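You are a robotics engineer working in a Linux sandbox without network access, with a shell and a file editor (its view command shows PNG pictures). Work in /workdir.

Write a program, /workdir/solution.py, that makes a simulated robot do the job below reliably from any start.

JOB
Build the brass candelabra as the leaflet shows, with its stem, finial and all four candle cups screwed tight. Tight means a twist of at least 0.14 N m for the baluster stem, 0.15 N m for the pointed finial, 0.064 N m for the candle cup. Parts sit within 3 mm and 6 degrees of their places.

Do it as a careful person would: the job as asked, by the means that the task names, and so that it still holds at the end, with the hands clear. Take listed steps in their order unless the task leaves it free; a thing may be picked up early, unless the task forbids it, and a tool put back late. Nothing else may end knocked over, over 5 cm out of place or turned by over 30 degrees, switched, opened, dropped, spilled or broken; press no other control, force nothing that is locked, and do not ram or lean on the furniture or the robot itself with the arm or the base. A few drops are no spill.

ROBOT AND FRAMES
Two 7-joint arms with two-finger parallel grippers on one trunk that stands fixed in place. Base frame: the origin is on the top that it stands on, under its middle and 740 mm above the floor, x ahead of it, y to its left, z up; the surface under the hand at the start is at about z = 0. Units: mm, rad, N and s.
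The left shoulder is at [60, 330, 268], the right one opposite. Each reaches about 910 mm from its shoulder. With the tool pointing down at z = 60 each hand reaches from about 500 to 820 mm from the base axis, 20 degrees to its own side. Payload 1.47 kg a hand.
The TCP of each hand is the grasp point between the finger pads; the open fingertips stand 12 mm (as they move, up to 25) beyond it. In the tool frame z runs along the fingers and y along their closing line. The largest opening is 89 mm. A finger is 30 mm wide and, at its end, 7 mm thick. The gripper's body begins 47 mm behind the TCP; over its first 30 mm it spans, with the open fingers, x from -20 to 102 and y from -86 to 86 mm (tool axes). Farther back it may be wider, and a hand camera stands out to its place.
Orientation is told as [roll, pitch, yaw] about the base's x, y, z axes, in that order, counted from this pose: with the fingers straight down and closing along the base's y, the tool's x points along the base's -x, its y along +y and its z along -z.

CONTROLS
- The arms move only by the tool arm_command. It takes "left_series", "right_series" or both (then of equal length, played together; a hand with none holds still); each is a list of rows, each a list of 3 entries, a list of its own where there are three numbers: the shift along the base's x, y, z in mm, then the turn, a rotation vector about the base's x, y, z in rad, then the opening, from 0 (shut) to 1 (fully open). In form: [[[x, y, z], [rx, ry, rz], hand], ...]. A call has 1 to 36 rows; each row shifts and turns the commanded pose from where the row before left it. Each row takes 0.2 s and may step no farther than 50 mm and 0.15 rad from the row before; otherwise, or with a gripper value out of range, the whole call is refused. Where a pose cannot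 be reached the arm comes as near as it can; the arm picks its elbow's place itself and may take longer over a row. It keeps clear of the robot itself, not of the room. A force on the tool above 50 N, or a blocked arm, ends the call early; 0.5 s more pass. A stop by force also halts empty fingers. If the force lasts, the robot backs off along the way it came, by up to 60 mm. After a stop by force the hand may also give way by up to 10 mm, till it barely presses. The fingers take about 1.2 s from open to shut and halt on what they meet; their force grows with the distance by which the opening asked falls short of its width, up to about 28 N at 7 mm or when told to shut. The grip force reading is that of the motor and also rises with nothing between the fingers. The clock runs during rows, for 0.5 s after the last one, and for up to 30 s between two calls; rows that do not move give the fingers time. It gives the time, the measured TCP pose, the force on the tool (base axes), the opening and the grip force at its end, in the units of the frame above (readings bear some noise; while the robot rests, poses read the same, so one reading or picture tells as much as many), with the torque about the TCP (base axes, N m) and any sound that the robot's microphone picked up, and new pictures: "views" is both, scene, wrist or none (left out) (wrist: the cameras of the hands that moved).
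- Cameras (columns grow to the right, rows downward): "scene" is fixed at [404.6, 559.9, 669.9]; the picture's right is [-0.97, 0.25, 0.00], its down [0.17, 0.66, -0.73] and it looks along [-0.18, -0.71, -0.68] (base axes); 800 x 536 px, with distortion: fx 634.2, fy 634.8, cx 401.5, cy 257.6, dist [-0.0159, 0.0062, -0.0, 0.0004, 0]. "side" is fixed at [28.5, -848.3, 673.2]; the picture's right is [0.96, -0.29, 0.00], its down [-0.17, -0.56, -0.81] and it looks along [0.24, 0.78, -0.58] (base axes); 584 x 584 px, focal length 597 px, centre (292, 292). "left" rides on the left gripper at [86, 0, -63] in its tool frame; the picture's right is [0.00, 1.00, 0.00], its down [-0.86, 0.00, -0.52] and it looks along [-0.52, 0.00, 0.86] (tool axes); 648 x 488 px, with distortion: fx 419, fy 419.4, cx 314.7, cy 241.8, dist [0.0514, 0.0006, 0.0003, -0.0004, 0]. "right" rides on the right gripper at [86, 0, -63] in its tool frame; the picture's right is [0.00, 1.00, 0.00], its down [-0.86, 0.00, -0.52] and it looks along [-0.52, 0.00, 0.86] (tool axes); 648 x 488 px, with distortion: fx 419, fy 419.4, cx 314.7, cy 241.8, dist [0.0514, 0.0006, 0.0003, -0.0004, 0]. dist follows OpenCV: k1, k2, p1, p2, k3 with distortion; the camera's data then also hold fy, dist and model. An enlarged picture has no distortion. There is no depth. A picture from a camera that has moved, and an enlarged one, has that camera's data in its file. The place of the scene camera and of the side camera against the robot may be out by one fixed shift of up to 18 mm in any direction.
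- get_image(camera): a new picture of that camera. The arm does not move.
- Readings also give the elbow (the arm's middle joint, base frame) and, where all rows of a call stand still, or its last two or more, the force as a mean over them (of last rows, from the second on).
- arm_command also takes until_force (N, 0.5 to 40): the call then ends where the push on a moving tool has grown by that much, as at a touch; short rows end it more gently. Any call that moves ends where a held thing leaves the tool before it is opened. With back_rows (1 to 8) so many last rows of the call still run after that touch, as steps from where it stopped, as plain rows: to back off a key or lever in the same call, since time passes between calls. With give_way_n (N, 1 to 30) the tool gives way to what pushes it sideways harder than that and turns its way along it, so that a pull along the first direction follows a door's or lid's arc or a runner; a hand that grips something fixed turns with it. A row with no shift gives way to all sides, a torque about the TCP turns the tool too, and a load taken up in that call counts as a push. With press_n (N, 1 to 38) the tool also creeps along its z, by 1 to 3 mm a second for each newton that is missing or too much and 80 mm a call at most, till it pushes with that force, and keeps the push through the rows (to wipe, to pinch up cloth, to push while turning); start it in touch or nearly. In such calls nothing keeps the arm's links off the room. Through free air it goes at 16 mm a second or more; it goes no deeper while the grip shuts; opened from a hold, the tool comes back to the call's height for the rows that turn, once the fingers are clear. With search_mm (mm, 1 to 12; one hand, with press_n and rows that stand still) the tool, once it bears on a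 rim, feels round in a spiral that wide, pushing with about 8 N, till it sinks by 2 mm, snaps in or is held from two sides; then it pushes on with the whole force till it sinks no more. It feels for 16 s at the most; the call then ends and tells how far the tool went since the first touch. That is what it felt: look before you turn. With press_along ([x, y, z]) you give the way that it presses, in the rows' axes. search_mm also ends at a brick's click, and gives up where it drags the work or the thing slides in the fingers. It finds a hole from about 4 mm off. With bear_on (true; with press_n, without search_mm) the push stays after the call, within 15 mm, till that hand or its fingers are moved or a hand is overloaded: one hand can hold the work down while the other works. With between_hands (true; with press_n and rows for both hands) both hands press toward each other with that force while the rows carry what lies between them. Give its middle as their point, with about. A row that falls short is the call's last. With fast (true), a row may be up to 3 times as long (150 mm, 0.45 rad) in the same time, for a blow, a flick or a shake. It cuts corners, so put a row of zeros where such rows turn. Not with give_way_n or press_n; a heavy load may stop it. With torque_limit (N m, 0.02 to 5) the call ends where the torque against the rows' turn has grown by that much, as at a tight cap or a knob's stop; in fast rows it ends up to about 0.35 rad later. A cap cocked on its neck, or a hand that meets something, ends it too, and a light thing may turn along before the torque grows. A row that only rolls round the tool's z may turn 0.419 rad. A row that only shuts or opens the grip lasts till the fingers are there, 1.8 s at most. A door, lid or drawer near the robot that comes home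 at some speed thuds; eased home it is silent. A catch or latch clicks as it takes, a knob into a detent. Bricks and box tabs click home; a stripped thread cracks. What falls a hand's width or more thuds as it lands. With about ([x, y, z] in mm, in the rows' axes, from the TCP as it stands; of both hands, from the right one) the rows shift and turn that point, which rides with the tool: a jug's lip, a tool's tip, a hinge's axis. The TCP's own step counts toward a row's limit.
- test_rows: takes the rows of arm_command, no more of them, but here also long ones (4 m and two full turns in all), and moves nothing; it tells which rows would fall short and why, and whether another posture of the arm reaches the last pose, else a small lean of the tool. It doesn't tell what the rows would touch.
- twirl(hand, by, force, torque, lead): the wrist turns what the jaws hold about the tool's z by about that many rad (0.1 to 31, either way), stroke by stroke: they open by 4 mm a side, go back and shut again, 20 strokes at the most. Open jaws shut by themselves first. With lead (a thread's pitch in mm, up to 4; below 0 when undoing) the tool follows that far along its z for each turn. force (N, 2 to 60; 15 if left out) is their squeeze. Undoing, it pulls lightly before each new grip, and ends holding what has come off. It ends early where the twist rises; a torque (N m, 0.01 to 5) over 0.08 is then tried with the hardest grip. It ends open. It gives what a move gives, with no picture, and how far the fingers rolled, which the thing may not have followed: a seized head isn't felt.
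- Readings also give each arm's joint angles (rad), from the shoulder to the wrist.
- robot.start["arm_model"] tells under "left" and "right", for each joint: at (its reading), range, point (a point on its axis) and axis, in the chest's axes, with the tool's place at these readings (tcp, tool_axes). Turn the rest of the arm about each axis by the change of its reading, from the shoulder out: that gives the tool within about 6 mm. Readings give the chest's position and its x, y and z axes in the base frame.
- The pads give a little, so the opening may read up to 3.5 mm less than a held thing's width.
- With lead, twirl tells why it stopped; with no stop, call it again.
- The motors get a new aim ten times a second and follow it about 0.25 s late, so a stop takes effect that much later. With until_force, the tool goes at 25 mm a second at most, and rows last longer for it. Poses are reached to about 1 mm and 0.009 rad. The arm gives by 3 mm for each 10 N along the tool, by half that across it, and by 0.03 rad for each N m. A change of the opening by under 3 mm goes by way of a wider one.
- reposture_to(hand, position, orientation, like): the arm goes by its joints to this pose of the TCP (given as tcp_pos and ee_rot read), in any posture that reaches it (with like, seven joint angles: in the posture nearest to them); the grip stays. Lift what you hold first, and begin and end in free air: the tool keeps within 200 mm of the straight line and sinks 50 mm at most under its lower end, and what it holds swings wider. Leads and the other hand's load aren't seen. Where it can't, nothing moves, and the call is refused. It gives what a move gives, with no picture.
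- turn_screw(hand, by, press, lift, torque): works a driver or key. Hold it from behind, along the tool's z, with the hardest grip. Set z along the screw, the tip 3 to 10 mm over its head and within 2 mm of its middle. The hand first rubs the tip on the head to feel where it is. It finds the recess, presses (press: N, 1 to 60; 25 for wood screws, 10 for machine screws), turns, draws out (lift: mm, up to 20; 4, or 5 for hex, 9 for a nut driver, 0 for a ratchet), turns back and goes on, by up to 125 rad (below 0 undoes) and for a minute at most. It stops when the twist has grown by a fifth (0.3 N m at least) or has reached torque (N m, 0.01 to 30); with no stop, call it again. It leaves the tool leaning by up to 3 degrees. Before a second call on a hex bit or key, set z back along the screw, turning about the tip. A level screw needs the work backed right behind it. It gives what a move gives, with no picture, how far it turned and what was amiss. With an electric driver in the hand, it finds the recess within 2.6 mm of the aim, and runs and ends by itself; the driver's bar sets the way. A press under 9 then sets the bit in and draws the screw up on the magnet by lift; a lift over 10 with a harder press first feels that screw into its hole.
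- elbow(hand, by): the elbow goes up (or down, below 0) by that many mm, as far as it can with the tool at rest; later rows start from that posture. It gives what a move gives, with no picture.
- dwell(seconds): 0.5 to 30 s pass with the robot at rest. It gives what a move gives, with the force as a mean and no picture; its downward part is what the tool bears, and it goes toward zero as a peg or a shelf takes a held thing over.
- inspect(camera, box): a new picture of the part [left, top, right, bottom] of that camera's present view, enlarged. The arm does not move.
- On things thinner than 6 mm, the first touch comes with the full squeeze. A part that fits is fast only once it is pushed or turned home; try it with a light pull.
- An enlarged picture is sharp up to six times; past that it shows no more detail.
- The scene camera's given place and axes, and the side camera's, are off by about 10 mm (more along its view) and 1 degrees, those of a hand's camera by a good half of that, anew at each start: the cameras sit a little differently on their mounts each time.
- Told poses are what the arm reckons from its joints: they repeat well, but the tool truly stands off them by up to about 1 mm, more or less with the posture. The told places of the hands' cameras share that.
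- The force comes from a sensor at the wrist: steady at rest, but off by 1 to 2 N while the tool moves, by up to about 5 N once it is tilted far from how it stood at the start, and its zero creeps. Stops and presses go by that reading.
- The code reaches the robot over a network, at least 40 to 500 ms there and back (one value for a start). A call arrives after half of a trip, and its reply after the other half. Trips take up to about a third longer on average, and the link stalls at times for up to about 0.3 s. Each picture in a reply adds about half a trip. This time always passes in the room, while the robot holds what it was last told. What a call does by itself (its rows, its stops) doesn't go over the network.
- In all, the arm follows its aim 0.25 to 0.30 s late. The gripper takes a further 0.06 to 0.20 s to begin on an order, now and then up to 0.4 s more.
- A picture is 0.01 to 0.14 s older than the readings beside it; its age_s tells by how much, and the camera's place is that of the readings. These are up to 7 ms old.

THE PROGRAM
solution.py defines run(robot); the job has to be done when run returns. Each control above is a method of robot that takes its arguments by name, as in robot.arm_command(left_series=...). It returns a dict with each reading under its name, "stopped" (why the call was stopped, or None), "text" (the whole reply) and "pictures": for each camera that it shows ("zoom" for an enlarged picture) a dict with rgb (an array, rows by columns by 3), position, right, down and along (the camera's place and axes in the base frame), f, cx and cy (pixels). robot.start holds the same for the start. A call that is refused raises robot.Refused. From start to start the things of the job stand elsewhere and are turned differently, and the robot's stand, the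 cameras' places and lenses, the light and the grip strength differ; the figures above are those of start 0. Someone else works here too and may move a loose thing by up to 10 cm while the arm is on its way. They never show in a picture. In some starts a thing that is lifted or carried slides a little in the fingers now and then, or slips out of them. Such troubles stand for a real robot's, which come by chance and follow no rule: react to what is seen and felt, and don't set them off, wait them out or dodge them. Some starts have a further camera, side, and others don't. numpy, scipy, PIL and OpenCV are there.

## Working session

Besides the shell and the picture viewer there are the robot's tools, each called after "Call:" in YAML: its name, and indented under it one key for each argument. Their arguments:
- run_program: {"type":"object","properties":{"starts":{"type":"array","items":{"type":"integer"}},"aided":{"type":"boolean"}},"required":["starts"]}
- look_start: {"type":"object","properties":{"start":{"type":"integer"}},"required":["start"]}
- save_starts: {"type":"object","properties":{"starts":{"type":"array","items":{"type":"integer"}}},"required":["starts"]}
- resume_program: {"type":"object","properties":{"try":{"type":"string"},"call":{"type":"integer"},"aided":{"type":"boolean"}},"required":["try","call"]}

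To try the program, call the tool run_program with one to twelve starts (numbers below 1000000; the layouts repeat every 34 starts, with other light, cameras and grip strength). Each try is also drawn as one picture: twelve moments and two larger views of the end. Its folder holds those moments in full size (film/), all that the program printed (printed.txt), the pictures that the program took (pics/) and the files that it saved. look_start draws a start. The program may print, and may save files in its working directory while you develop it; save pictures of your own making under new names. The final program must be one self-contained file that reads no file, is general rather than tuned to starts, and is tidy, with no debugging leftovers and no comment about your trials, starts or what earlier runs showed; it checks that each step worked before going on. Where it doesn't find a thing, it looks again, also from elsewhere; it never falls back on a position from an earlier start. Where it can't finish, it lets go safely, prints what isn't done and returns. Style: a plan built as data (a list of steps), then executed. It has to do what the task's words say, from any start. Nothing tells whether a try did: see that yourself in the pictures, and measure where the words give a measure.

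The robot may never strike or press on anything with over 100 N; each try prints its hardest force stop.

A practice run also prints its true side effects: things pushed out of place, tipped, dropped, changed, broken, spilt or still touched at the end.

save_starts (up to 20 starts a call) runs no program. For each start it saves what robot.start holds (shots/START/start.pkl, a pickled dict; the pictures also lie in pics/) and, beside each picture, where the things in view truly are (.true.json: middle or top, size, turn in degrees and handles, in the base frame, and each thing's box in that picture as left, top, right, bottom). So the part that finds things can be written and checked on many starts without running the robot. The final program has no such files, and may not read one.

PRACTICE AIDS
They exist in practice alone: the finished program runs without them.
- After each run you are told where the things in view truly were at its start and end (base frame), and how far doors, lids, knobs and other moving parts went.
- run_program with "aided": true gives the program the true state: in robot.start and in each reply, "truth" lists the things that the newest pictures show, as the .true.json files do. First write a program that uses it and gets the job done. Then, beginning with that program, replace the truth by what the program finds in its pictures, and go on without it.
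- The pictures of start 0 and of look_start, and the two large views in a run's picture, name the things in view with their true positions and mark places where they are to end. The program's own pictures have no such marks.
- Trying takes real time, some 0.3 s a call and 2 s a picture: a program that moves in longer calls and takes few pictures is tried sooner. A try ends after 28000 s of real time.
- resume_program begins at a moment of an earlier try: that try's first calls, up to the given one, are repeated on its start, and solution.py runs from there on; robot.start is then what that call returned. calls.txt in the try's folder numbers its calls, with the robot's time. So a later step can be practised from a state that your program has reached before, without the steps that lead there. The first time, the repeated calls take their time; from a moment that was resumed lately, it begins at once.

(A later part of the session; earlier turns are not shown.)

View /workdir/runs/011_start0/film.png

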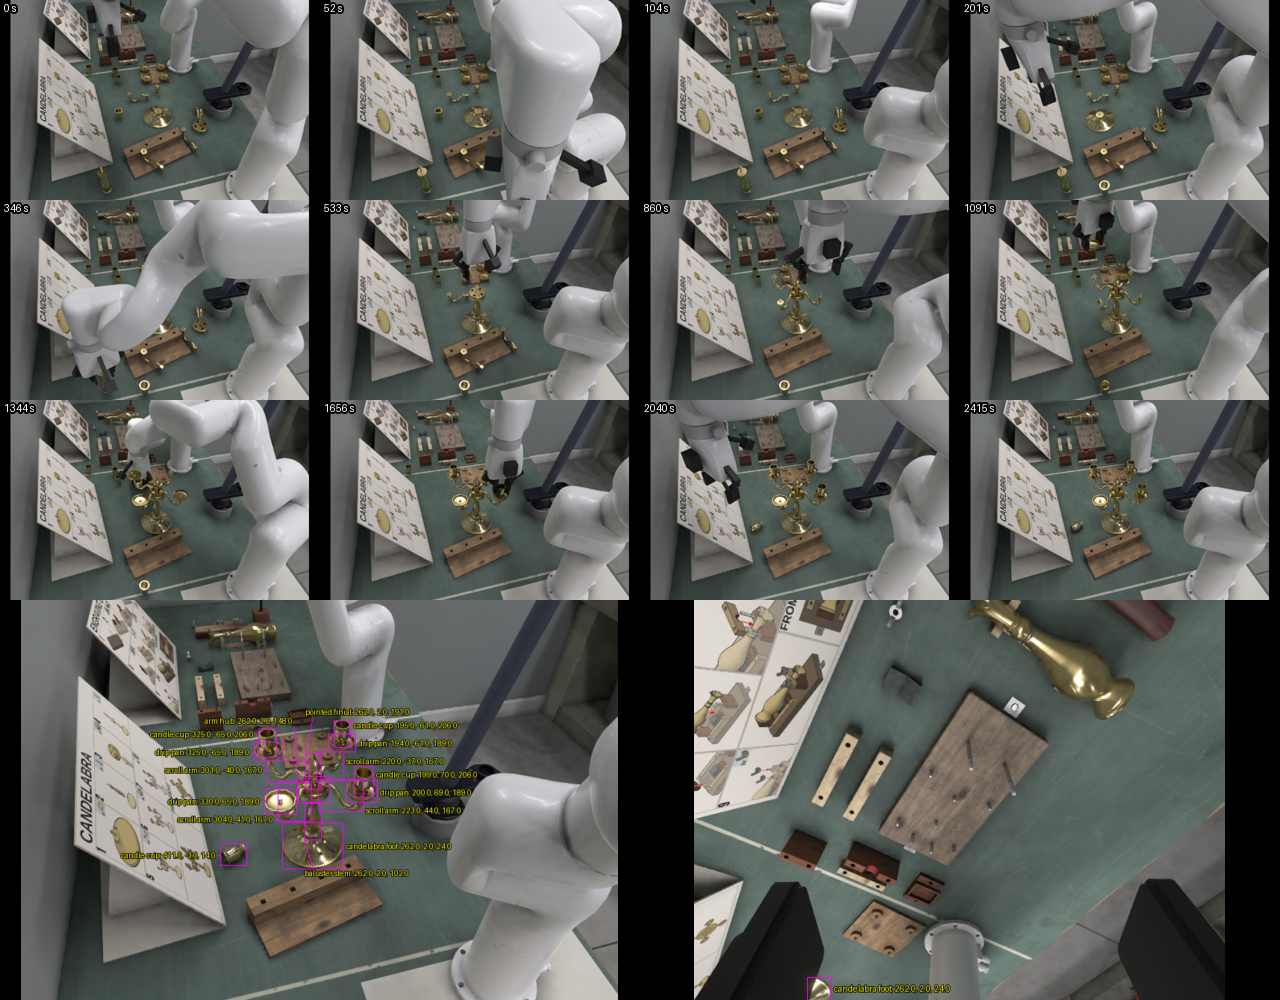

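```bash
cd /workdir && ls && ls src dev runs && wc -l src/*.py && cat src/a_head.py src/b_shapes.py
```

```text
dev
pics
runs
shots
solution.py
src
start0
view
dev:
__pycache__
armba.py
arms.pkl
ba.py
build.py
cal16.pkl
calfit.py
data.py
ex.py
ex2.py
findtest.py
hooks.py
kin0.py
lib.py
map.py
mont.py
pk.py
plantest.py
rect.py
sh.sh
shapeba.py
sub.py
truth.py

runs:
003_start0
004_start3
005_start6
006_start3
006_start6
007_start12
007_start6
008_start12
008_start13
008_start46
008_start47
009_start0
009_start1
009_start10
009_start17
009_start25
009_start33
009_start4
009_start7
010_start10
011_start0
011_start6

src:
a_head.py
b_shapes.py
c_kin.py
d_view.py
e_fit.py
f_find.py
g_ground.py
h_hand.py
i_plan.py
j_bench.py
k_handle.py
l_build.py
   88 src/a_head.py
   88 src/b_shapes.py
   77 src/c_kin.py
  166 src/d_view.py
   82 src/e_fit.py
  186 src/f_find.py
   62 src/g_ground.py
  165 src/h_hand.py
  247 src/i_plan.py
  196 src/j_bench.py
  222 src/k_handle.py
  326 src/l_build.py
 1905 total
"""Builds the brass candelabra: finds its parts with the hand cameras, then follows the leaflet."""
import copy
import heapq
import itertools
from collections.abc import Callable
from dataclasses import dataclass

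import cv2
import numpy as np
from scipy import ndimage
from scipy.interpolate import CubicSpline
from scipy.optimize import least_squares
from scipy.spatial import cKDTree
from scipy.spatial.transform import Rotation

cv2.setNumThreads(1)

# ---------------------------------------------------------------- poses (mm, rad; 4 x 4 matrices)

X, Y, Z = np.eye(3)
TOOL_DOWN = np.diag([-1.0, 1.0, -1.0])


def pose(position=(0, 0, 0), rotation=np.eye(3)):
    result = np.eye(4)
    result[:3, :3], result[:3, 3] = rotation, position
    return result


def turn(vector):
    return Rotation.from_rotvec(vector).as_matrix()


def rotation_vector(matrix):
    return Rotation.from_matrix(matrix).as_rotvec()


def inverse(frame):
    return pose(-frame[:3, :3].T @ frame[:3, 3], frame[:3, :3].T)


def apply(frame, points):
    return points @ frame[:3, :3].T + frame[:3, 3]


def shifted(frame, shift):
    return pose(frame[:3, 3] + shift, frame[:3, :3])


def turned(frame, vector, about):
    rotation = turn(vector)
    return pose(about + rotation @ (frame[:3, 3] - about), rotation @ frame[:3, :3])


def tool_down(position, yaw):
    """The tool pointing down, its camera looking towards the bearing `yaw`."""
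    return pose(position, turn(yaw * Z) @ TOOL_DOWN)


def unit(vectors):
    return vectors / (np.linalg.norm(vectors, axis=-1, keepdims=True) + 1e-12)


def length(vector):
    return float(np.linalg.norm(vector))


def apart(places, place):
    """Distances on the table, heights left aside."""
    return np.linalg.norm(np.asarray(places)[..., :2] - np.asarray(place)[..., :2], axis=-1)


def bearing(vector):
    return float(np.arctan2(vector[1], vector[0]))


def angle(first, second):
    return float(np.arccos(np.clip(unit(first) @ unit(second), -1, 1)))


def nearest_rotation(matrix):
    u, _, vt = np.linalg.svd(matrix)
    return u @ vt


def grid(*axes):
    return np.stack(np.meshgrid(*axes, indexing="ij"), -1).astype(np.float32)


# ---------------------------------------------------------------- shapes of the parts

def resample(corners, step):
    """The polyline through the corners, with points at most `step` apart."""
    corners = np.array(corners, float)
    pieces = [np.linspace(a, b, int(np.ceil(length(b - a) / step)), endpoint=False) for a, b in itertools.pairwise(corners)]
    return np.concatenate(pieces + [corners[-1:]])


def lathed(profile, at=(0, 0, 0), square=False, scallops=0.0):
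    """Rings round a vertical axis, from (radius, height) corners listed with the metal on their left."""
    profile = resample(profile, 1.6)
    count = 24 if square else 8 * int(np.clip(profile[:, 0].max() / 1.9, 4, 22))
    around = np.arange(count) * 2 * np.pi / count
    ring = np.c_[np.cos(around), np.sin(around), np.zeros(count)]
    if square:
        ring /= np.abs(ring).max(1, keepdims=True)
    radius = profile[:, :1] + scallops * np.cos(12 * around) * (profile[:, :1] > 15) * profile[:, 1:] / 10
    return np.maximum(radius, 0.01)[..., None] * ring + profile[:, 1:, None] * Z + at


def bent_tube(path, radius):
    """Rings along a smooth curve through (x, z) corners."""
    curve = CubicSpline(np.r_[0, np.cumsum(np.linalg.norm(np.diff(path, axis=0), axis=1))], np.insert(path, 1, 0, 1))
    along = np.arange(0, curve.x[-1], 1.5)
    across = np.cross(Y, unit(curve(along, 1)))[:, None]
    around = np.arange(24)[:, None] * 2 * np.pi / 24
    return curve(along)[:, None] + radius * (np.cos(around) * across + np.sin(around) * Y)


class Shape:
    """A surface made of stacks of rings: its facets and the edges between them."""

    def __init__(self, *stacks):
        centres, normals, edges = [], [], []
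        for rings in stacks:
            onward = np.roll(rings, -1, 1)
            normal = unit(np.cross(onward[:-1] - rings[1:], onward[1:] - rings[:-1]))
            centres.append((rings[:-1] + rings[1:] + onward[:-1] + onward[1:]).reshape(-1, 3) / 4)
            normals.append(normal.reshape(-1, 3))
            for start, end, *sides in ((rings[1:-1], onward[1:-1], normal[:-1], normal[1:]),
                                       (rings[:-1], rings[1:], normal, np.roll(normal, 1, 1))):
                edges.append(np.stack([(start + end) / 2, end - start, *sides], 2).reshape(-1, 4, 3))
        self.points, self.normals = np.concatenate(centres), np.concatenate(normals)
        self.edges = np.concatenate(edges)
        self.sharp = (self.edges[:, 2] * self.edges[:, 3]).sum(1) < 0.75
        low, high = self.points.min(0), self.points.max(0)
        self.middle, self.height, self.span = (low + high) / 2, high[2], length(high - low)
        spaced = np.unique((self.points // 4).astype(int), axis=0, return_index=True)[1]
        spaced = np.random.default_rng(0).permutation(spaced)
        self.skin, normals = self.points[spaced], self.normals[spaced]
        self.tree = cKDTree(self.points)
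        self.inside, outside = self.skin - 1.5 * normals, self.skin + 5 * normals
        outside = outside[(self.distance(outside) > 3.5) & (((outside - self.middle) * normals).sum(1) > 0)]
        self.outside = np.resize(outside, self.inside.shape)
        self.heart = self.inside[np.linalg.norm(self.inside - self.middle, axis=1).argmin()]
        self.girth = min(high - low)

    def distance(self, points):
        """How far points lie outside the surface (negative within)."""
        distance, nearest = self.tree.query(points)
        return distance * np.sign(((points - self.points[nearest]) * self.normals[nearest]).sum(-1))


HOLE_CIRCLE, ARM_REACH = 19.0, 71.7
QUARTERS = [turn(Z * k * np.pi / 2) for k in range(4)]
SHAPES = {
    "foot": Shape(lathed([(56, 0), (57.8, 0), (57.8, 4.2), (55, 5), (45, 9), (35, 14.5), (25, 21), (19, 26.5), (16, 31),
                          (15.1, 33.7), (3.8, 33.7), (3.8, 46.8), (3.1, 48), (0, 48)])),
    "stem": Shape(lathed([(0, 0), (15, 0), (15, 4.3), (10, 10.5), (10, 16), (11.4, 22), (14, 29), (14.7, 35), (14.8, 42),
                          (14, 48), (13, 55), (11.7, 62), (10.4, 70), (9, 78), (8, 86.5), (10.5, 90), (11.2, 92),
                          (8.5, 97), (9, 99), (13, 104), (13, 105.2), (2.9, 105.2), (2.9, 133), (2, 135), (0, 135)])),
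    "hub": Shape(lathed([(3.2, 2), (3.2, 0), (26.5, 0), (27.9, 1.4), (27.9, 16.3), (26.5, 18), (3.2, 18), (3.2, 16)]),
                 *(lathed([(5, 18), (4, 18), (4, 0), (5, 0)], HOLE_CIRCLE * quarter @ X, square=True)
                   for quarter in QUARTERS)),
    "finial": Shape(lathed([(0, 0), (9.9, 0), (9.9, 3.4), (7, 7), (6.7, 18), (7.5, 21), (6, 26), (10, 33), (11.8, 38),
                            (11.8, 43), (9.9, 49), (5.7, 57.4), (1, 68), (0, 68)])),
    "arm": Shape(lathed([(0, 0), (3, 0), (4, 1.6), (4, 17), (5.5, 17), (5.5, 31.8), (0, 31.8)], square=True),
                 bent_tube([(5.3, 25.4), (17.3, 30.3), (21.7, 28.3), (32.2, 17.7), (41.6, 6.9), (47.2, 4.3), (60.2, 5.3),
                            (64.9, 9.3), (71.2, 20.5), (71.7, 26.8), (71.7, 34)], 4.3),
                 lathed([(4.3, 34), (7, 36.8), (4.7, 39.8), (10, 43.3), (10, 46), (2.7, 46), (2.7, 57), (1.9, 58), (0, 58)],
                        ARM_REACH * X)),
    "pan": Shape(lathed([(3.8, 1), (3.8, 0), (21.8, 0), (24, 10), (22.4, 10), (20.8, 2.3), (3.8, 2.3), (3.8, 1)],
                        scallops=0.55)),
    "cup": Shape(lathed([(0, 0), (9.9, 0), (9.9, 3), (7.5, 6.5), (8, 9), (9.5, 12), (12.9, 15.6), (13.4, 22), (13.4, 30),
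                         (13.8, 36), (14.4, 40), (14.4, 41.5), (11.4, 41.5), (11.4, 20), (0, 20)])),
}
```

```bash
cd /workdir && cat src/h_hand.py src/i_plan.py
```

```text
# ---------------------------------------------------------------- one arm with its gripper and camera

FULL_GAP = 89.0


class Setback(Exception):
    """A step did not work out, and may be tried again."""


class Slipped(Setback):
    """The part has left the fingers."""


def fingertip(gap):
    """How far the fingertips stand beyond the TCP."""
    return np.interp(gap, (0, 30, 48, 56, 70, 89), (25, 24.5, 22.5, 21.5, 18, 12))


def gripper_boxes(gap):
    """Boxes (lowest and highest corners) that hold the gripper, in the tool's frame folded onto y > 0; the fingers come first."""
    pad, tip = gap / 2, fingertip(gap)
    return np.float32([[(-15, pad, tip - 8), (15, pad + 8, tip)], [(-16, pad, tip - 44), (16, pad + 14, tip - 8)],
                       [(-15, pad, -35), (15, pad + 26, tip - 44)], [(-15, 8, -75), (15, 55 + 0.35 * gap, -35)],
                       [(-22, -1, -80), (22, 54, -45)], [(-38, -1, -165), (38, 54, -80)], [(-42, -1, -260), (42, 42, -165)],
                       [(72, -1, -104), (112, 17, -60)], [(36, -1, -130), (80, 16, -88)], [(-58, -1, -125), (-33, 16, -79)]])


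def gripper_points(gap, spacing, boxes=slice(None)):
    """Points all through some of the gripper's boxes."""
    points = np.concatenate([grid(*(np.linspace(a, b, int((b - a) / spacing) + 2) for a, b in zip(low, high))).reshape(-1, 3)
                             for low, high in gripper_boxes(gap)[boxes]])
    return np.concatenate([points, points * [1, -1, 1]])


def between(start, end, count):
    """Poses evenly spaced from one pose (left out) to another."""
    shares = np.arange(1, count + 1)[:, None] / count
    frames = np.tile(np.eye(4), (count, 1, 1))
    frames[:, :3, 3] = start[:3, 3] + shares * (end - start)[:3, 3]
    frames[:, :3, :3] = turn(shares * rotation_vector(end[:3, :3] @ start[:3, :3].T)) @ start[:3, :3]
    return frames


def rows_through(frames, step):
    rows = []
    for start, end in itertools.pairwise(frames):
        shift, twist = (end - start)[:3, 3], rotation_vector(end[:3, :3] @ start[:3, :3].T)
        count = int(max(length(shift) / step, length(twist) / 0.14)) + 1
        rows += [(shift / count, twist / count)] * count
    return rows


class Hand:
    STILL = (np.zeros(3), np.zeros(3))

    def __init__(self, robot, side):
        self.robot, self.side, self.outward = robot, side, 1 if side == "left" else -1
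        self.chain, self.lens = Chain(robot.start, side), Lens()
        self.opening, self.parked, self.presents = 1.0, False, False
        self.held, self.hold, self.pinch = None, None, None  # the part in the fingers, its pose in the tool's frame, and where it is held
        self.way_out = []  # the places by which the hand came down
        self.read(robot.start)

    def read(self, reply):
        position, angles, self.force, self.torque, self.gap, self.joints = (
            np.array(reply[f"{self.side}_{name}"], float)
            for name in ("tcp_pos", "ee_rot", "force", "wrist_torque", "finger_gap", "joint angles"))
        self.tool = pose(position, Rotation.from_euler("xyz", angles).as_matrix() @ TOOL_DOWN)
        self.stopped = reply.get("stopped")
        if self.held:
            self.held.frame = self.tool @ self.hold
        trace(self, reply)  # DEV

    def series(self, rows):
        return {f"{self.side}_series": [[shift.tolist(), twist.tolist(), self.opening] for shift, twist in rows]}

    def command(self, rows, **options):
        """Plays the rows (shift, turn); tells whether they ran to their end."""
        self.parked = False
        for first in range(0, len(rows), 36):
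            self.read(self.robot.arm_command(**self.series(rows[first:first + 36]), **options))
            self.check_hold()
            if self.stopped:
                return False
        return True

    def check_hold(self):
        stopped = self.stopped
        if self.held and stopped and "changed by" not in stopped and "torque" not in stopped:
            self.read(self.robot.dwell(seconds=1.2))
            self.stopped = stopped
        if self.held and self.gap < 2.5:
            kind, self.held, self.presents = self.held.kind, None, False
            raise Slipped(f"the {kind} has slipped out of the fingers")

    def move(self, *frames, step=45.0, guard=None, settle=0):
        """Goes through the poses in straight lines; with a guard (N), a touch ends the move. Tells whether it arrived."""
        options = {"until_force": guard} if guard else {}
        ran = self.command(rows_through([self.tool, *frames], step) + [self.STILL] * settle, **options)
        return ran and self.is_at(frames[-1])

    def go(self, *frames, **options):
        if not self.move(*frames, **options):
            raise Setback(f"the {self.side} hand did not get there ({self.stopped or 'out of reach'})")

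    def is_at(self, frame):
        return length((frame - self.tool)[:3, 3]) < 4 and length(rotation_vector(frame[:3, :3] @ self.tool[:3, :3].T)) < 0.04

    def can_move(self, *frames):
        rows = rows_through([self.tool, *frames], 45)
        if len(rows) > 36:
            rows = [((end - start)[:3, 3], rotation_vector(end[:3, :3] @ start[:3, :3].T))
                    for start, end in itertools.pairwise([self.tool, *frames])]
        text = self.robot.test_rows(**self.series(rows))["text"]
        note("test", text[:200])  # DEV
        return "fall short" not in text

    def swing(self, frame, joints):
        """Goes to a pose by the joints; tells whether it arrived."""
        self.parked = False
        angles = Rotation.from_matrix(frame[:3, :3] @ TOOL_DOWN).as_euler("xyz")
        try:
            self.read(self.robot.reposture_to(hand=self.side, position=frame[:3, 3].tolist(), orientation=angles.tolist(),
                                              like=joints.tolist()))
        except self.robot.Refused as refusal:
            note("refused", refusal)  # DEV
            return False
        self.check_hold()
        return self.is_at(frame)

    def set_gap(self, gap):
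        self.opening = float(np.clip(gap / FULL_GAP, 0, 1))
        self.command([self.STILL])

    def let_go(self, gap):
        self.held, self.presents = None, False
        self.set_gap(gap)

    def roll(self, by, step=0.41, lead=0.0, axis=None, **options):
        """Rolls the tool about its z, going `lead` mm along it for each turn."""
        axis, count = self.tool[:3, 2] if axis is None else axis, int(abs(by) / step) + 1
        return self.command([(axis * lead * by / count / (2 * np.pi), axis * by / count)] * count + [self.STILL], **options)

    def roll_room(self, way):
        """How far the last joint can roll the tool about its z (way 1) or back (way -1)."""
        _, _, axes = self.chain.forward(self.joints[None])
        way *= np.sign(axes[0, 6] @ self.tool[:3, 2])
        return float(self.chain.limits[1, 6] - way * self.joints[6])

    def view(self, point=None, radius=None):
        """A picture of the hand's camera, enlarged round a point if one is given."""
        if point is None:
            return View(self.robot.get_image(camera=self.side)["pictures"][self.side], self.lens, self.tool[:3, 3])
        whole = self.robot.start["pictures"][self.side]
        local, size = apply(inverse(self.tool @ CAMERA_ON_TOOL @ self.lens.mount), point), np.array(whole["rgb"].shape[1::-1])
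        middle = local[:2] / max(local[2], 1) * whole["f"] + (whole["cx"], whole["cy"])
        half = size / 2 * np.clip(2 * radius * whole["f"] / max(local[2], 1) / size[1], 1 / 6, 1)
        middle = np.clip(middle, half, size - half)
        box = np.round([*(middle - half), *(middle + half)]).astype(int).tolist()
        return View(self.robot.inspect(camera=self.side, box=box)["pictures"]["zoom"], self.lens, self.tool[:3, 3])

    def surface(self, spacing, boxes=slice(None)):
        return apply(self.tool, gripper_points(float(self.gap), spacing, boxes))


# ---------------------------------------------------------------- planning grasps and routes

SAFE_HEIGHT = 330.0
STEPS_ROUND = np.arange(24) * np.pi / 12


@dataclass(frozen=True)
class Pinch:
    """Where the pads may close on a part: across the axis through a point, the fingertips reaching `depth` past it."""
    point: tuple
    width: float
    depth: float
    axis: tuple = (0, 0, 1)
    closing: tuple = None  # the line along which they close, unless the part is round there
    cost: float = 0.0
    firm: bool = True  # lets the part be fitted; other pinches only serve to move it or hand it over
    aside: float = 0.0  # how far below the middle of leaning pads the point lies


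PINCHES = {
    "foot": [Pinch((0, 0, 42), 7.6, 6.5), Pinch((0, 0, 43), 7.6, 4, cost=2, aside=9)],
    "stem": [Pinch((0, 0, 104), 26, 26), Pinch((0, 0, 42), 29.6, 9, cost=3)],
    "hub": [Pinch((0, 0, 9), 55.8, 5), Pinch((0, 0, 12), 55.8, 5, cost=2, aside=7)],
    "finial": [Pinch((0, 0, 41), 23.6, 10), Pinch((0, 0, 41), 23.6, 6, cost=1)],
    "pan": [Pinch((0, 0, 9), 47.5, 7), Pinch((0, 0, 9), 47.5, 3.5, cost=2), Pinch((0, 0, 9), 47.5, 4, cost=3, aside=7)],
    "cup": [Pinch((0, 0, 33), 28, 13), Pinch((0, 0, 30), 27, 8, cost=1)],
    "arm": [Pinch((24, 0, 26), 8.6, 7.5, closing=(0, 1, 0)), Pinch((21, 0, 28.5), 8.6, 3.5, closing=(0, 1, 0), cost=1.5),
            Pinch((10, 0, 27), 11, 7, closing=(0, 1, 0), cost=1.5), Pinch((32, 0, 18), 8.6, 4, axis=(0.68, 0, -0.73), cost=4),
            Pinch((ARM_REACH, 0, 44.5), 20, 6.5, cost=2, firm=False), Pinch((ARM_REACH, 0, 44.5), 20, 3.5, cost=3, firm=False),
            Pinch((0, 0, -2), 8, 3, closing=(1, 0, 0), cost=0.5, firm=False),
            Pinch((0, 0, -2), 8, 0.5, closing=(1, 0, 0), cost=1.5, firm=False)],
}


@dataclass(frozen=True, eq=False)
class Grasp:
    tool: np.ndarray  # the tool's pose in the part's frame
    pinch: Pinch

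    @property
    def gap(self):
        """The opening with which the fingers come and go."""
        return self.pinch.width + (11 if self.pinch.width < 15 else 14)


def box_distances(frame, gap, points):
    """The distance of each point from the fingers (first row) and from the rest of the gripper; negative within."""
    local = np.float32(apply(inverse(frame), points))
    local[:, 1] = np.abs(local[:, 1])
    boxes = gripper_boxes(gap)[:, :, None]
    distances = np.maximum(boxes[:, 0] - local, local - boxes[:, 1]).max(2)
    return np.array([distances[:2].min(0), distances[2:].min(0)])


def grasps_of(part):
    """Every grasp on a part in which only the pads meet it; on a part that lies, one of them comes straight from above."""
    grasps, up = [], part.frame[2, :3]
    for pinch in PINCHES[part.kind]:
        axis = unit(np.array(pinch.axis, float))
        first = np.array(pinch.closing, float) if pinch.closing else unit(np.cross(axis, up)) if part.tilt > 0.3 else Y
        tipped = np.arctan2(np.cross(axis, up) @ first, axis @ up) if part.tilt > 0.3 else 0.0
        for side, lean in itertools.product(STEPS_ROUND[::12 if pinch.closing else 1], STEPS_ROUND):
            closing = turn(axis * side) @ first
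            along = turn(closing * (lean + tipped * (1 if closing @ first > 0 else -1))) @ -axis
            across = np.cross(closing, along)
            tcp = pinch.point - along * (fingertip(pinch.width) - pinch.depth) + across * pinch.aside * np.sign(across @ up)
            grasp = Grasp(pose(tcp, np.c_[across, closing, along]), pinch)
            if along @ up < -0.45 and box_distances(grasp.tool, grasp.gap, part.shape.skin).min() > 1.5:
                grasps.append(grasp)
    return grasps


def lean_of(tools):
    return np.arccos(np.clip(-tools[..., 2, 2], -1, 1))


def lean_cost(tools):
    """An upright tool is best; of a leaning one, the camera should be on top."""
    return 1.5 * lean_of(tools) + 1.5 * lean_of(tools) ** 2 + 2 * np.maximum(0, -tools[..., 2, 0])


@dataclass
class Goal:
    """Where a part is to go: any of some poses, each with a cost."""
    frames: list
    suits: Callable  # tells for a grasp which of the tool's poses there will do
    costs: np.ndarray = 0.0
    depth: float = 0.0  # how far the part goes down over a stud or into a hole
    lean_weight: float = 0.6

    def tool_costs(self, grasp):
        ends = np.array(self.frames) @ grasp.tool
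        return np.where(self.suits(grasp, ends), self.costs + self.lean_weight * lean_cost(ends), np.inf)


@dataclass
class Route:
    """The way down to a tool pose: from a gate in free air, by a pose to look from."""
    hand: Hand
    gate: np.ndarray
    hover: np.ndarray
    end: np.ndarray
    joints: np.ndarray  # at the gate
    cost: float
    goal: np.ndarray = None  # the part's pose at the end


@dataclass
class Transfer:
    part: Part
    grasp: Grasp
    fetch: Route
    bring: Route
    cost: float


class Planner:
    """Rates tool poses and routes among the ground and some solids (sets of points)."""

    def __init__(self, ground, solids, dead_ends):
        self.dead_ends = dead_ends
        posts = [np.c_[place + radius * np.c_[np.cos(STEPS_ROUND), np.sin(STEPS_ROUND)], np.full(24, z)]
                 for place, radius, height in POSTS for z in range(10, height, 12)]
        self.hard = cKDTree(np.concatenate(solids + posts))
        self.soft = cKDTree(ground.points)
        self.room = cKDTree(np.concatenate(solids + [ground.points]))

    def crowding(self, frame, gap, load=None, gap_at_end=None):
        """The cost of having the gripper (with the points of a load) at a pose; infinite where it would hit a part."""
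        corners = np.concatenate([grid(*box.T).reshape(-1, 3) for box in gripper_boxes(gap)[:8]])
        corners[:8, 2] += fingertip(gap_at_end or gap) - fingertip(gap)
        heights = frame[2, 3] + corners[:, 0] * frame[2, 0] - np.abs(corners[:, 1] * frame[2, 1]) + corners[:, 2] * frame[2, 2]
        if heights[:16].min() < 1 or heights[16:].min() < 12:
            return np.inf
        cost = 0.0
        for tree, hit in ((self.hard, np.inf), (self.soft, 2.0)):
            near = tree.data[tree.query_ball_point(apply(frame, np.array([15, 0, -100])), 175)]
            if len(near):
                margins = box_distances(frame, gap, near) - np.array([[1.0], [5.0]])
                worst = margins.min()
                cost += 2 * max(0, 1 - max(worst, 0) / 8) ** 2 + (hit * (1 + np.sum(margins < -1) / 8) if worst < 0 else 0)
            if load is not None and tree.query(apply(frame, load), distance_upper_bound=5)[0].min() < 5:
                cost += 3 * hit
        return cost

    def posture_costs(self, hand, joints):
        """The cost of each posture: its strain, and how near the links come to the table, the things on it and the robot."""
        links = hand.chain.links(joints)
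        cost = hand.chain.strain(joints) + 4 * np.maximum(0, 0.3 - np.abs(joints[:, 5]))
        room = np.minimum(self.room.query(links[:, 5:], distance_upper_bound=100)[0], links[:, 5:, 2]).min(1)
        cost += np.where(room < 58, np.inf, np.maximum(0, 85 - room) / 10)
        for place, radius, height in POSTS:
            own = place[1] * hand.outward > 0
            nearest = np.hypot(apart(links[:, 8:], place), np.maximum(links[:, 8:, 2] - height, 0)).min(1)
            needed = 150 if own else 160 if place[1] else 110
            cost += np.where(nearest < needed - 25, np.inf, np.maximum(0, needed + 15 - nearest) / 8)
        return cost

    def postures(self, hand, frames):
        """The best posture for each tool pose, and its cost."""
        joints, reached = hand.chain.solve_anew(np.array(frames))
        costs = np.full(reached.shape, np.inf)
        if reached.any():
            costs[reached] = self.posture_costs(hand, joints[reached])
        for i, frame in enumerate(frames):
            if any(side == hand.side and length((frame - end)[:3, 3]) < 40 and (frame[:3, :3] * end[:3, :3]).sum() > 2.9
                   for side, end in self.dead_ends):
                costs[i] = np.inf
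        return joints[np.arange(len(frames)), costs.argmin(1)], costs.min(1)

    def follow(self, hand, start, end, joints, gap, load=None):
        """The posture after a straight move and the move's worst cost."""
        frames = between(start, end, int(max(length((end - start)[:3, 3]) / 30, angle(start[:3, 0], end[:3, 0]) / 0.3)) + 1)
        postures = []
        for frame in frames:
            solved, reached = hand.chain.solve(frame[None], joints[None], steps=8)
            if not reached[0] or np.abs(solved[0] - joints).max() > 0.8:
                return joints, np.inf
            joints = solved[0]
            postures.append(joints)
        return joints, self.posture_costs(hand, np.array(postures)).max() + max(self.crowding(frame, gap, load) for frame in frames)

    def route(self, hand, end, joints, gap, backs, load=None):
        """The first clear way out from a tool pose, backing off by one of the given shifts and then rising; or None."""
        for back in backs:
            hover = shifted(end, back)
            at_hover, cost = self.follow(hand, end, hover, joints, gap)
            if np.isinf(cost) or np.isinf(self.crowding(hover, gap, load)):
                continue
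            rise, inward = max(SAFE_HEIGHT - hover[2, 3], 1), unit((hand.chain.shoulder - hover[:3, 3]) * [1, 1, 0])
            for shift in (rise * Z, rise * Z - 0.5 * rise * end[:3, 2] * [1, 1, 0], rise * Z + 0.5 * rise * inward, rise * Z - 0.5 * rise * inward):
                at_gate, more = self.follow(hand, hover, shifted(hover, shift), at_hover, gap, load)
                if more < cost + 4:
                    return Route(hand, shifted(hover, shift), hover, end, at_gate, max(cost, more))
        return None

    def bring(self, hand, part, grasp, goal):
        """The cheapest route that brings a part, held with this grasp, down onto the goal; or None."""
        ends, load = np.array(goal.frames) @ grasp.tool, apply(inverse(grasp.tool), part.shape.skin[:150])
        (joints, strains), extras = self.postures(hand, ends), goal.tool_costs(grasp)
        best, tries = None, 0
        for i in np.argsort(strains + extras):
            if np.isinf(strains[i] + extras[i]) or tries > 5 or (best and strains[i] + extras[i] > best.cost - 0.5):
                break
            crowding = self.crowding(ends[i], grasp.gap, gap_at_end=grasp.pinch.width)
            if np.isfinite(crowding):
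                tries += 1
                route = self.route(hand, ends[i], joints[i], grasp.gap, [(goal.depth + up) * Z for up in (55, 85, 30)], load)
                if route:
                    route.cost, route.goal = max(route.cost, strains[i] + crowding) + extras[i], goal.frames[i]
                    best = route if not best or route.cost < best.cost else best
        return best

    def transfer(self, hands, part, goal, onward=None):
        """The cheapest way to take a part to a goal, or None; onward is the planner for the way from the pick on."""
        picks = []
        for grasp in grasps_of(part):
            at_goal = goal.tool_costs(grasp).min()
            picks.append((grasp.pinch.cost + lean_cost(part.frame @ grasp.tool) + at_goal, at_goal, grasp))
        picks = sorted((pick for pick in picks if np.isfinite(pick[0])), key=lambda pick: pick[0])
        queue, best, order = [], None, itertools.count()
        for _ in range(40):
            while picks and (not queue or picks[0][0] < queue[0][0]):
                batch, picks = picks[:48], picks[48:]
                batch = [(cost + self.crowding(part.frame @ grasp.tool, grasp.gap, gap_at_end=grasp.pinch.width), at_goal, grasp)
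                         for cost, at_goal, grasp in batch]
                batch = [pick for pick in batch if np.isfinite(pick[0])]
                for hand in hands if batch else ():
                    postures = self.postures(hand, [part.frame @ grasp.tool for _, _, grasp in batch])
                    for (cost, at_goal, grasp), joints, strain in zip(batch, *postures):
                        if np.isfinite(strain):
                            heapq.heappush(queue, (cost + strain, next(order), strain, at_goal, hand, grasp, joints))
            if not queue or (best and queue[0][0] > best.cost - 1):
                break
            cost, _, strain, at_goal, hand, grasp, joints = heapq.heappop(queue)
            end, load = part.frame @ grasp.tool, apply(inverse(grasp.tool), part.shape.skin[:150])
            fetch = self.route(hand, end, joints, grasp.gap, [-back * end[:3, 2] for back in (130, 190, 80)], load)
            bring = fetch and (onward or self).bring(hand, part, grasp, goal)
            if bring:
                cost += 0.5 * max(0, fetch.cost - strain) + bring.cost - at_goal
                best = Transfer(part, grasp, fetch, bring, cost) if not best or cost < best.cost else best
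            if fetch and part.kind != "arm" and not (bring and part.kind == "hub"):
                queue = sorted(entry for entry in queue if entry[4] is not hand or entry[5].pinch is not grasp.pinch
                               or np.abs(entry[5].tool[2, :3] - grasp.tool[2, :3]).max() > 0.01)
        return best
```

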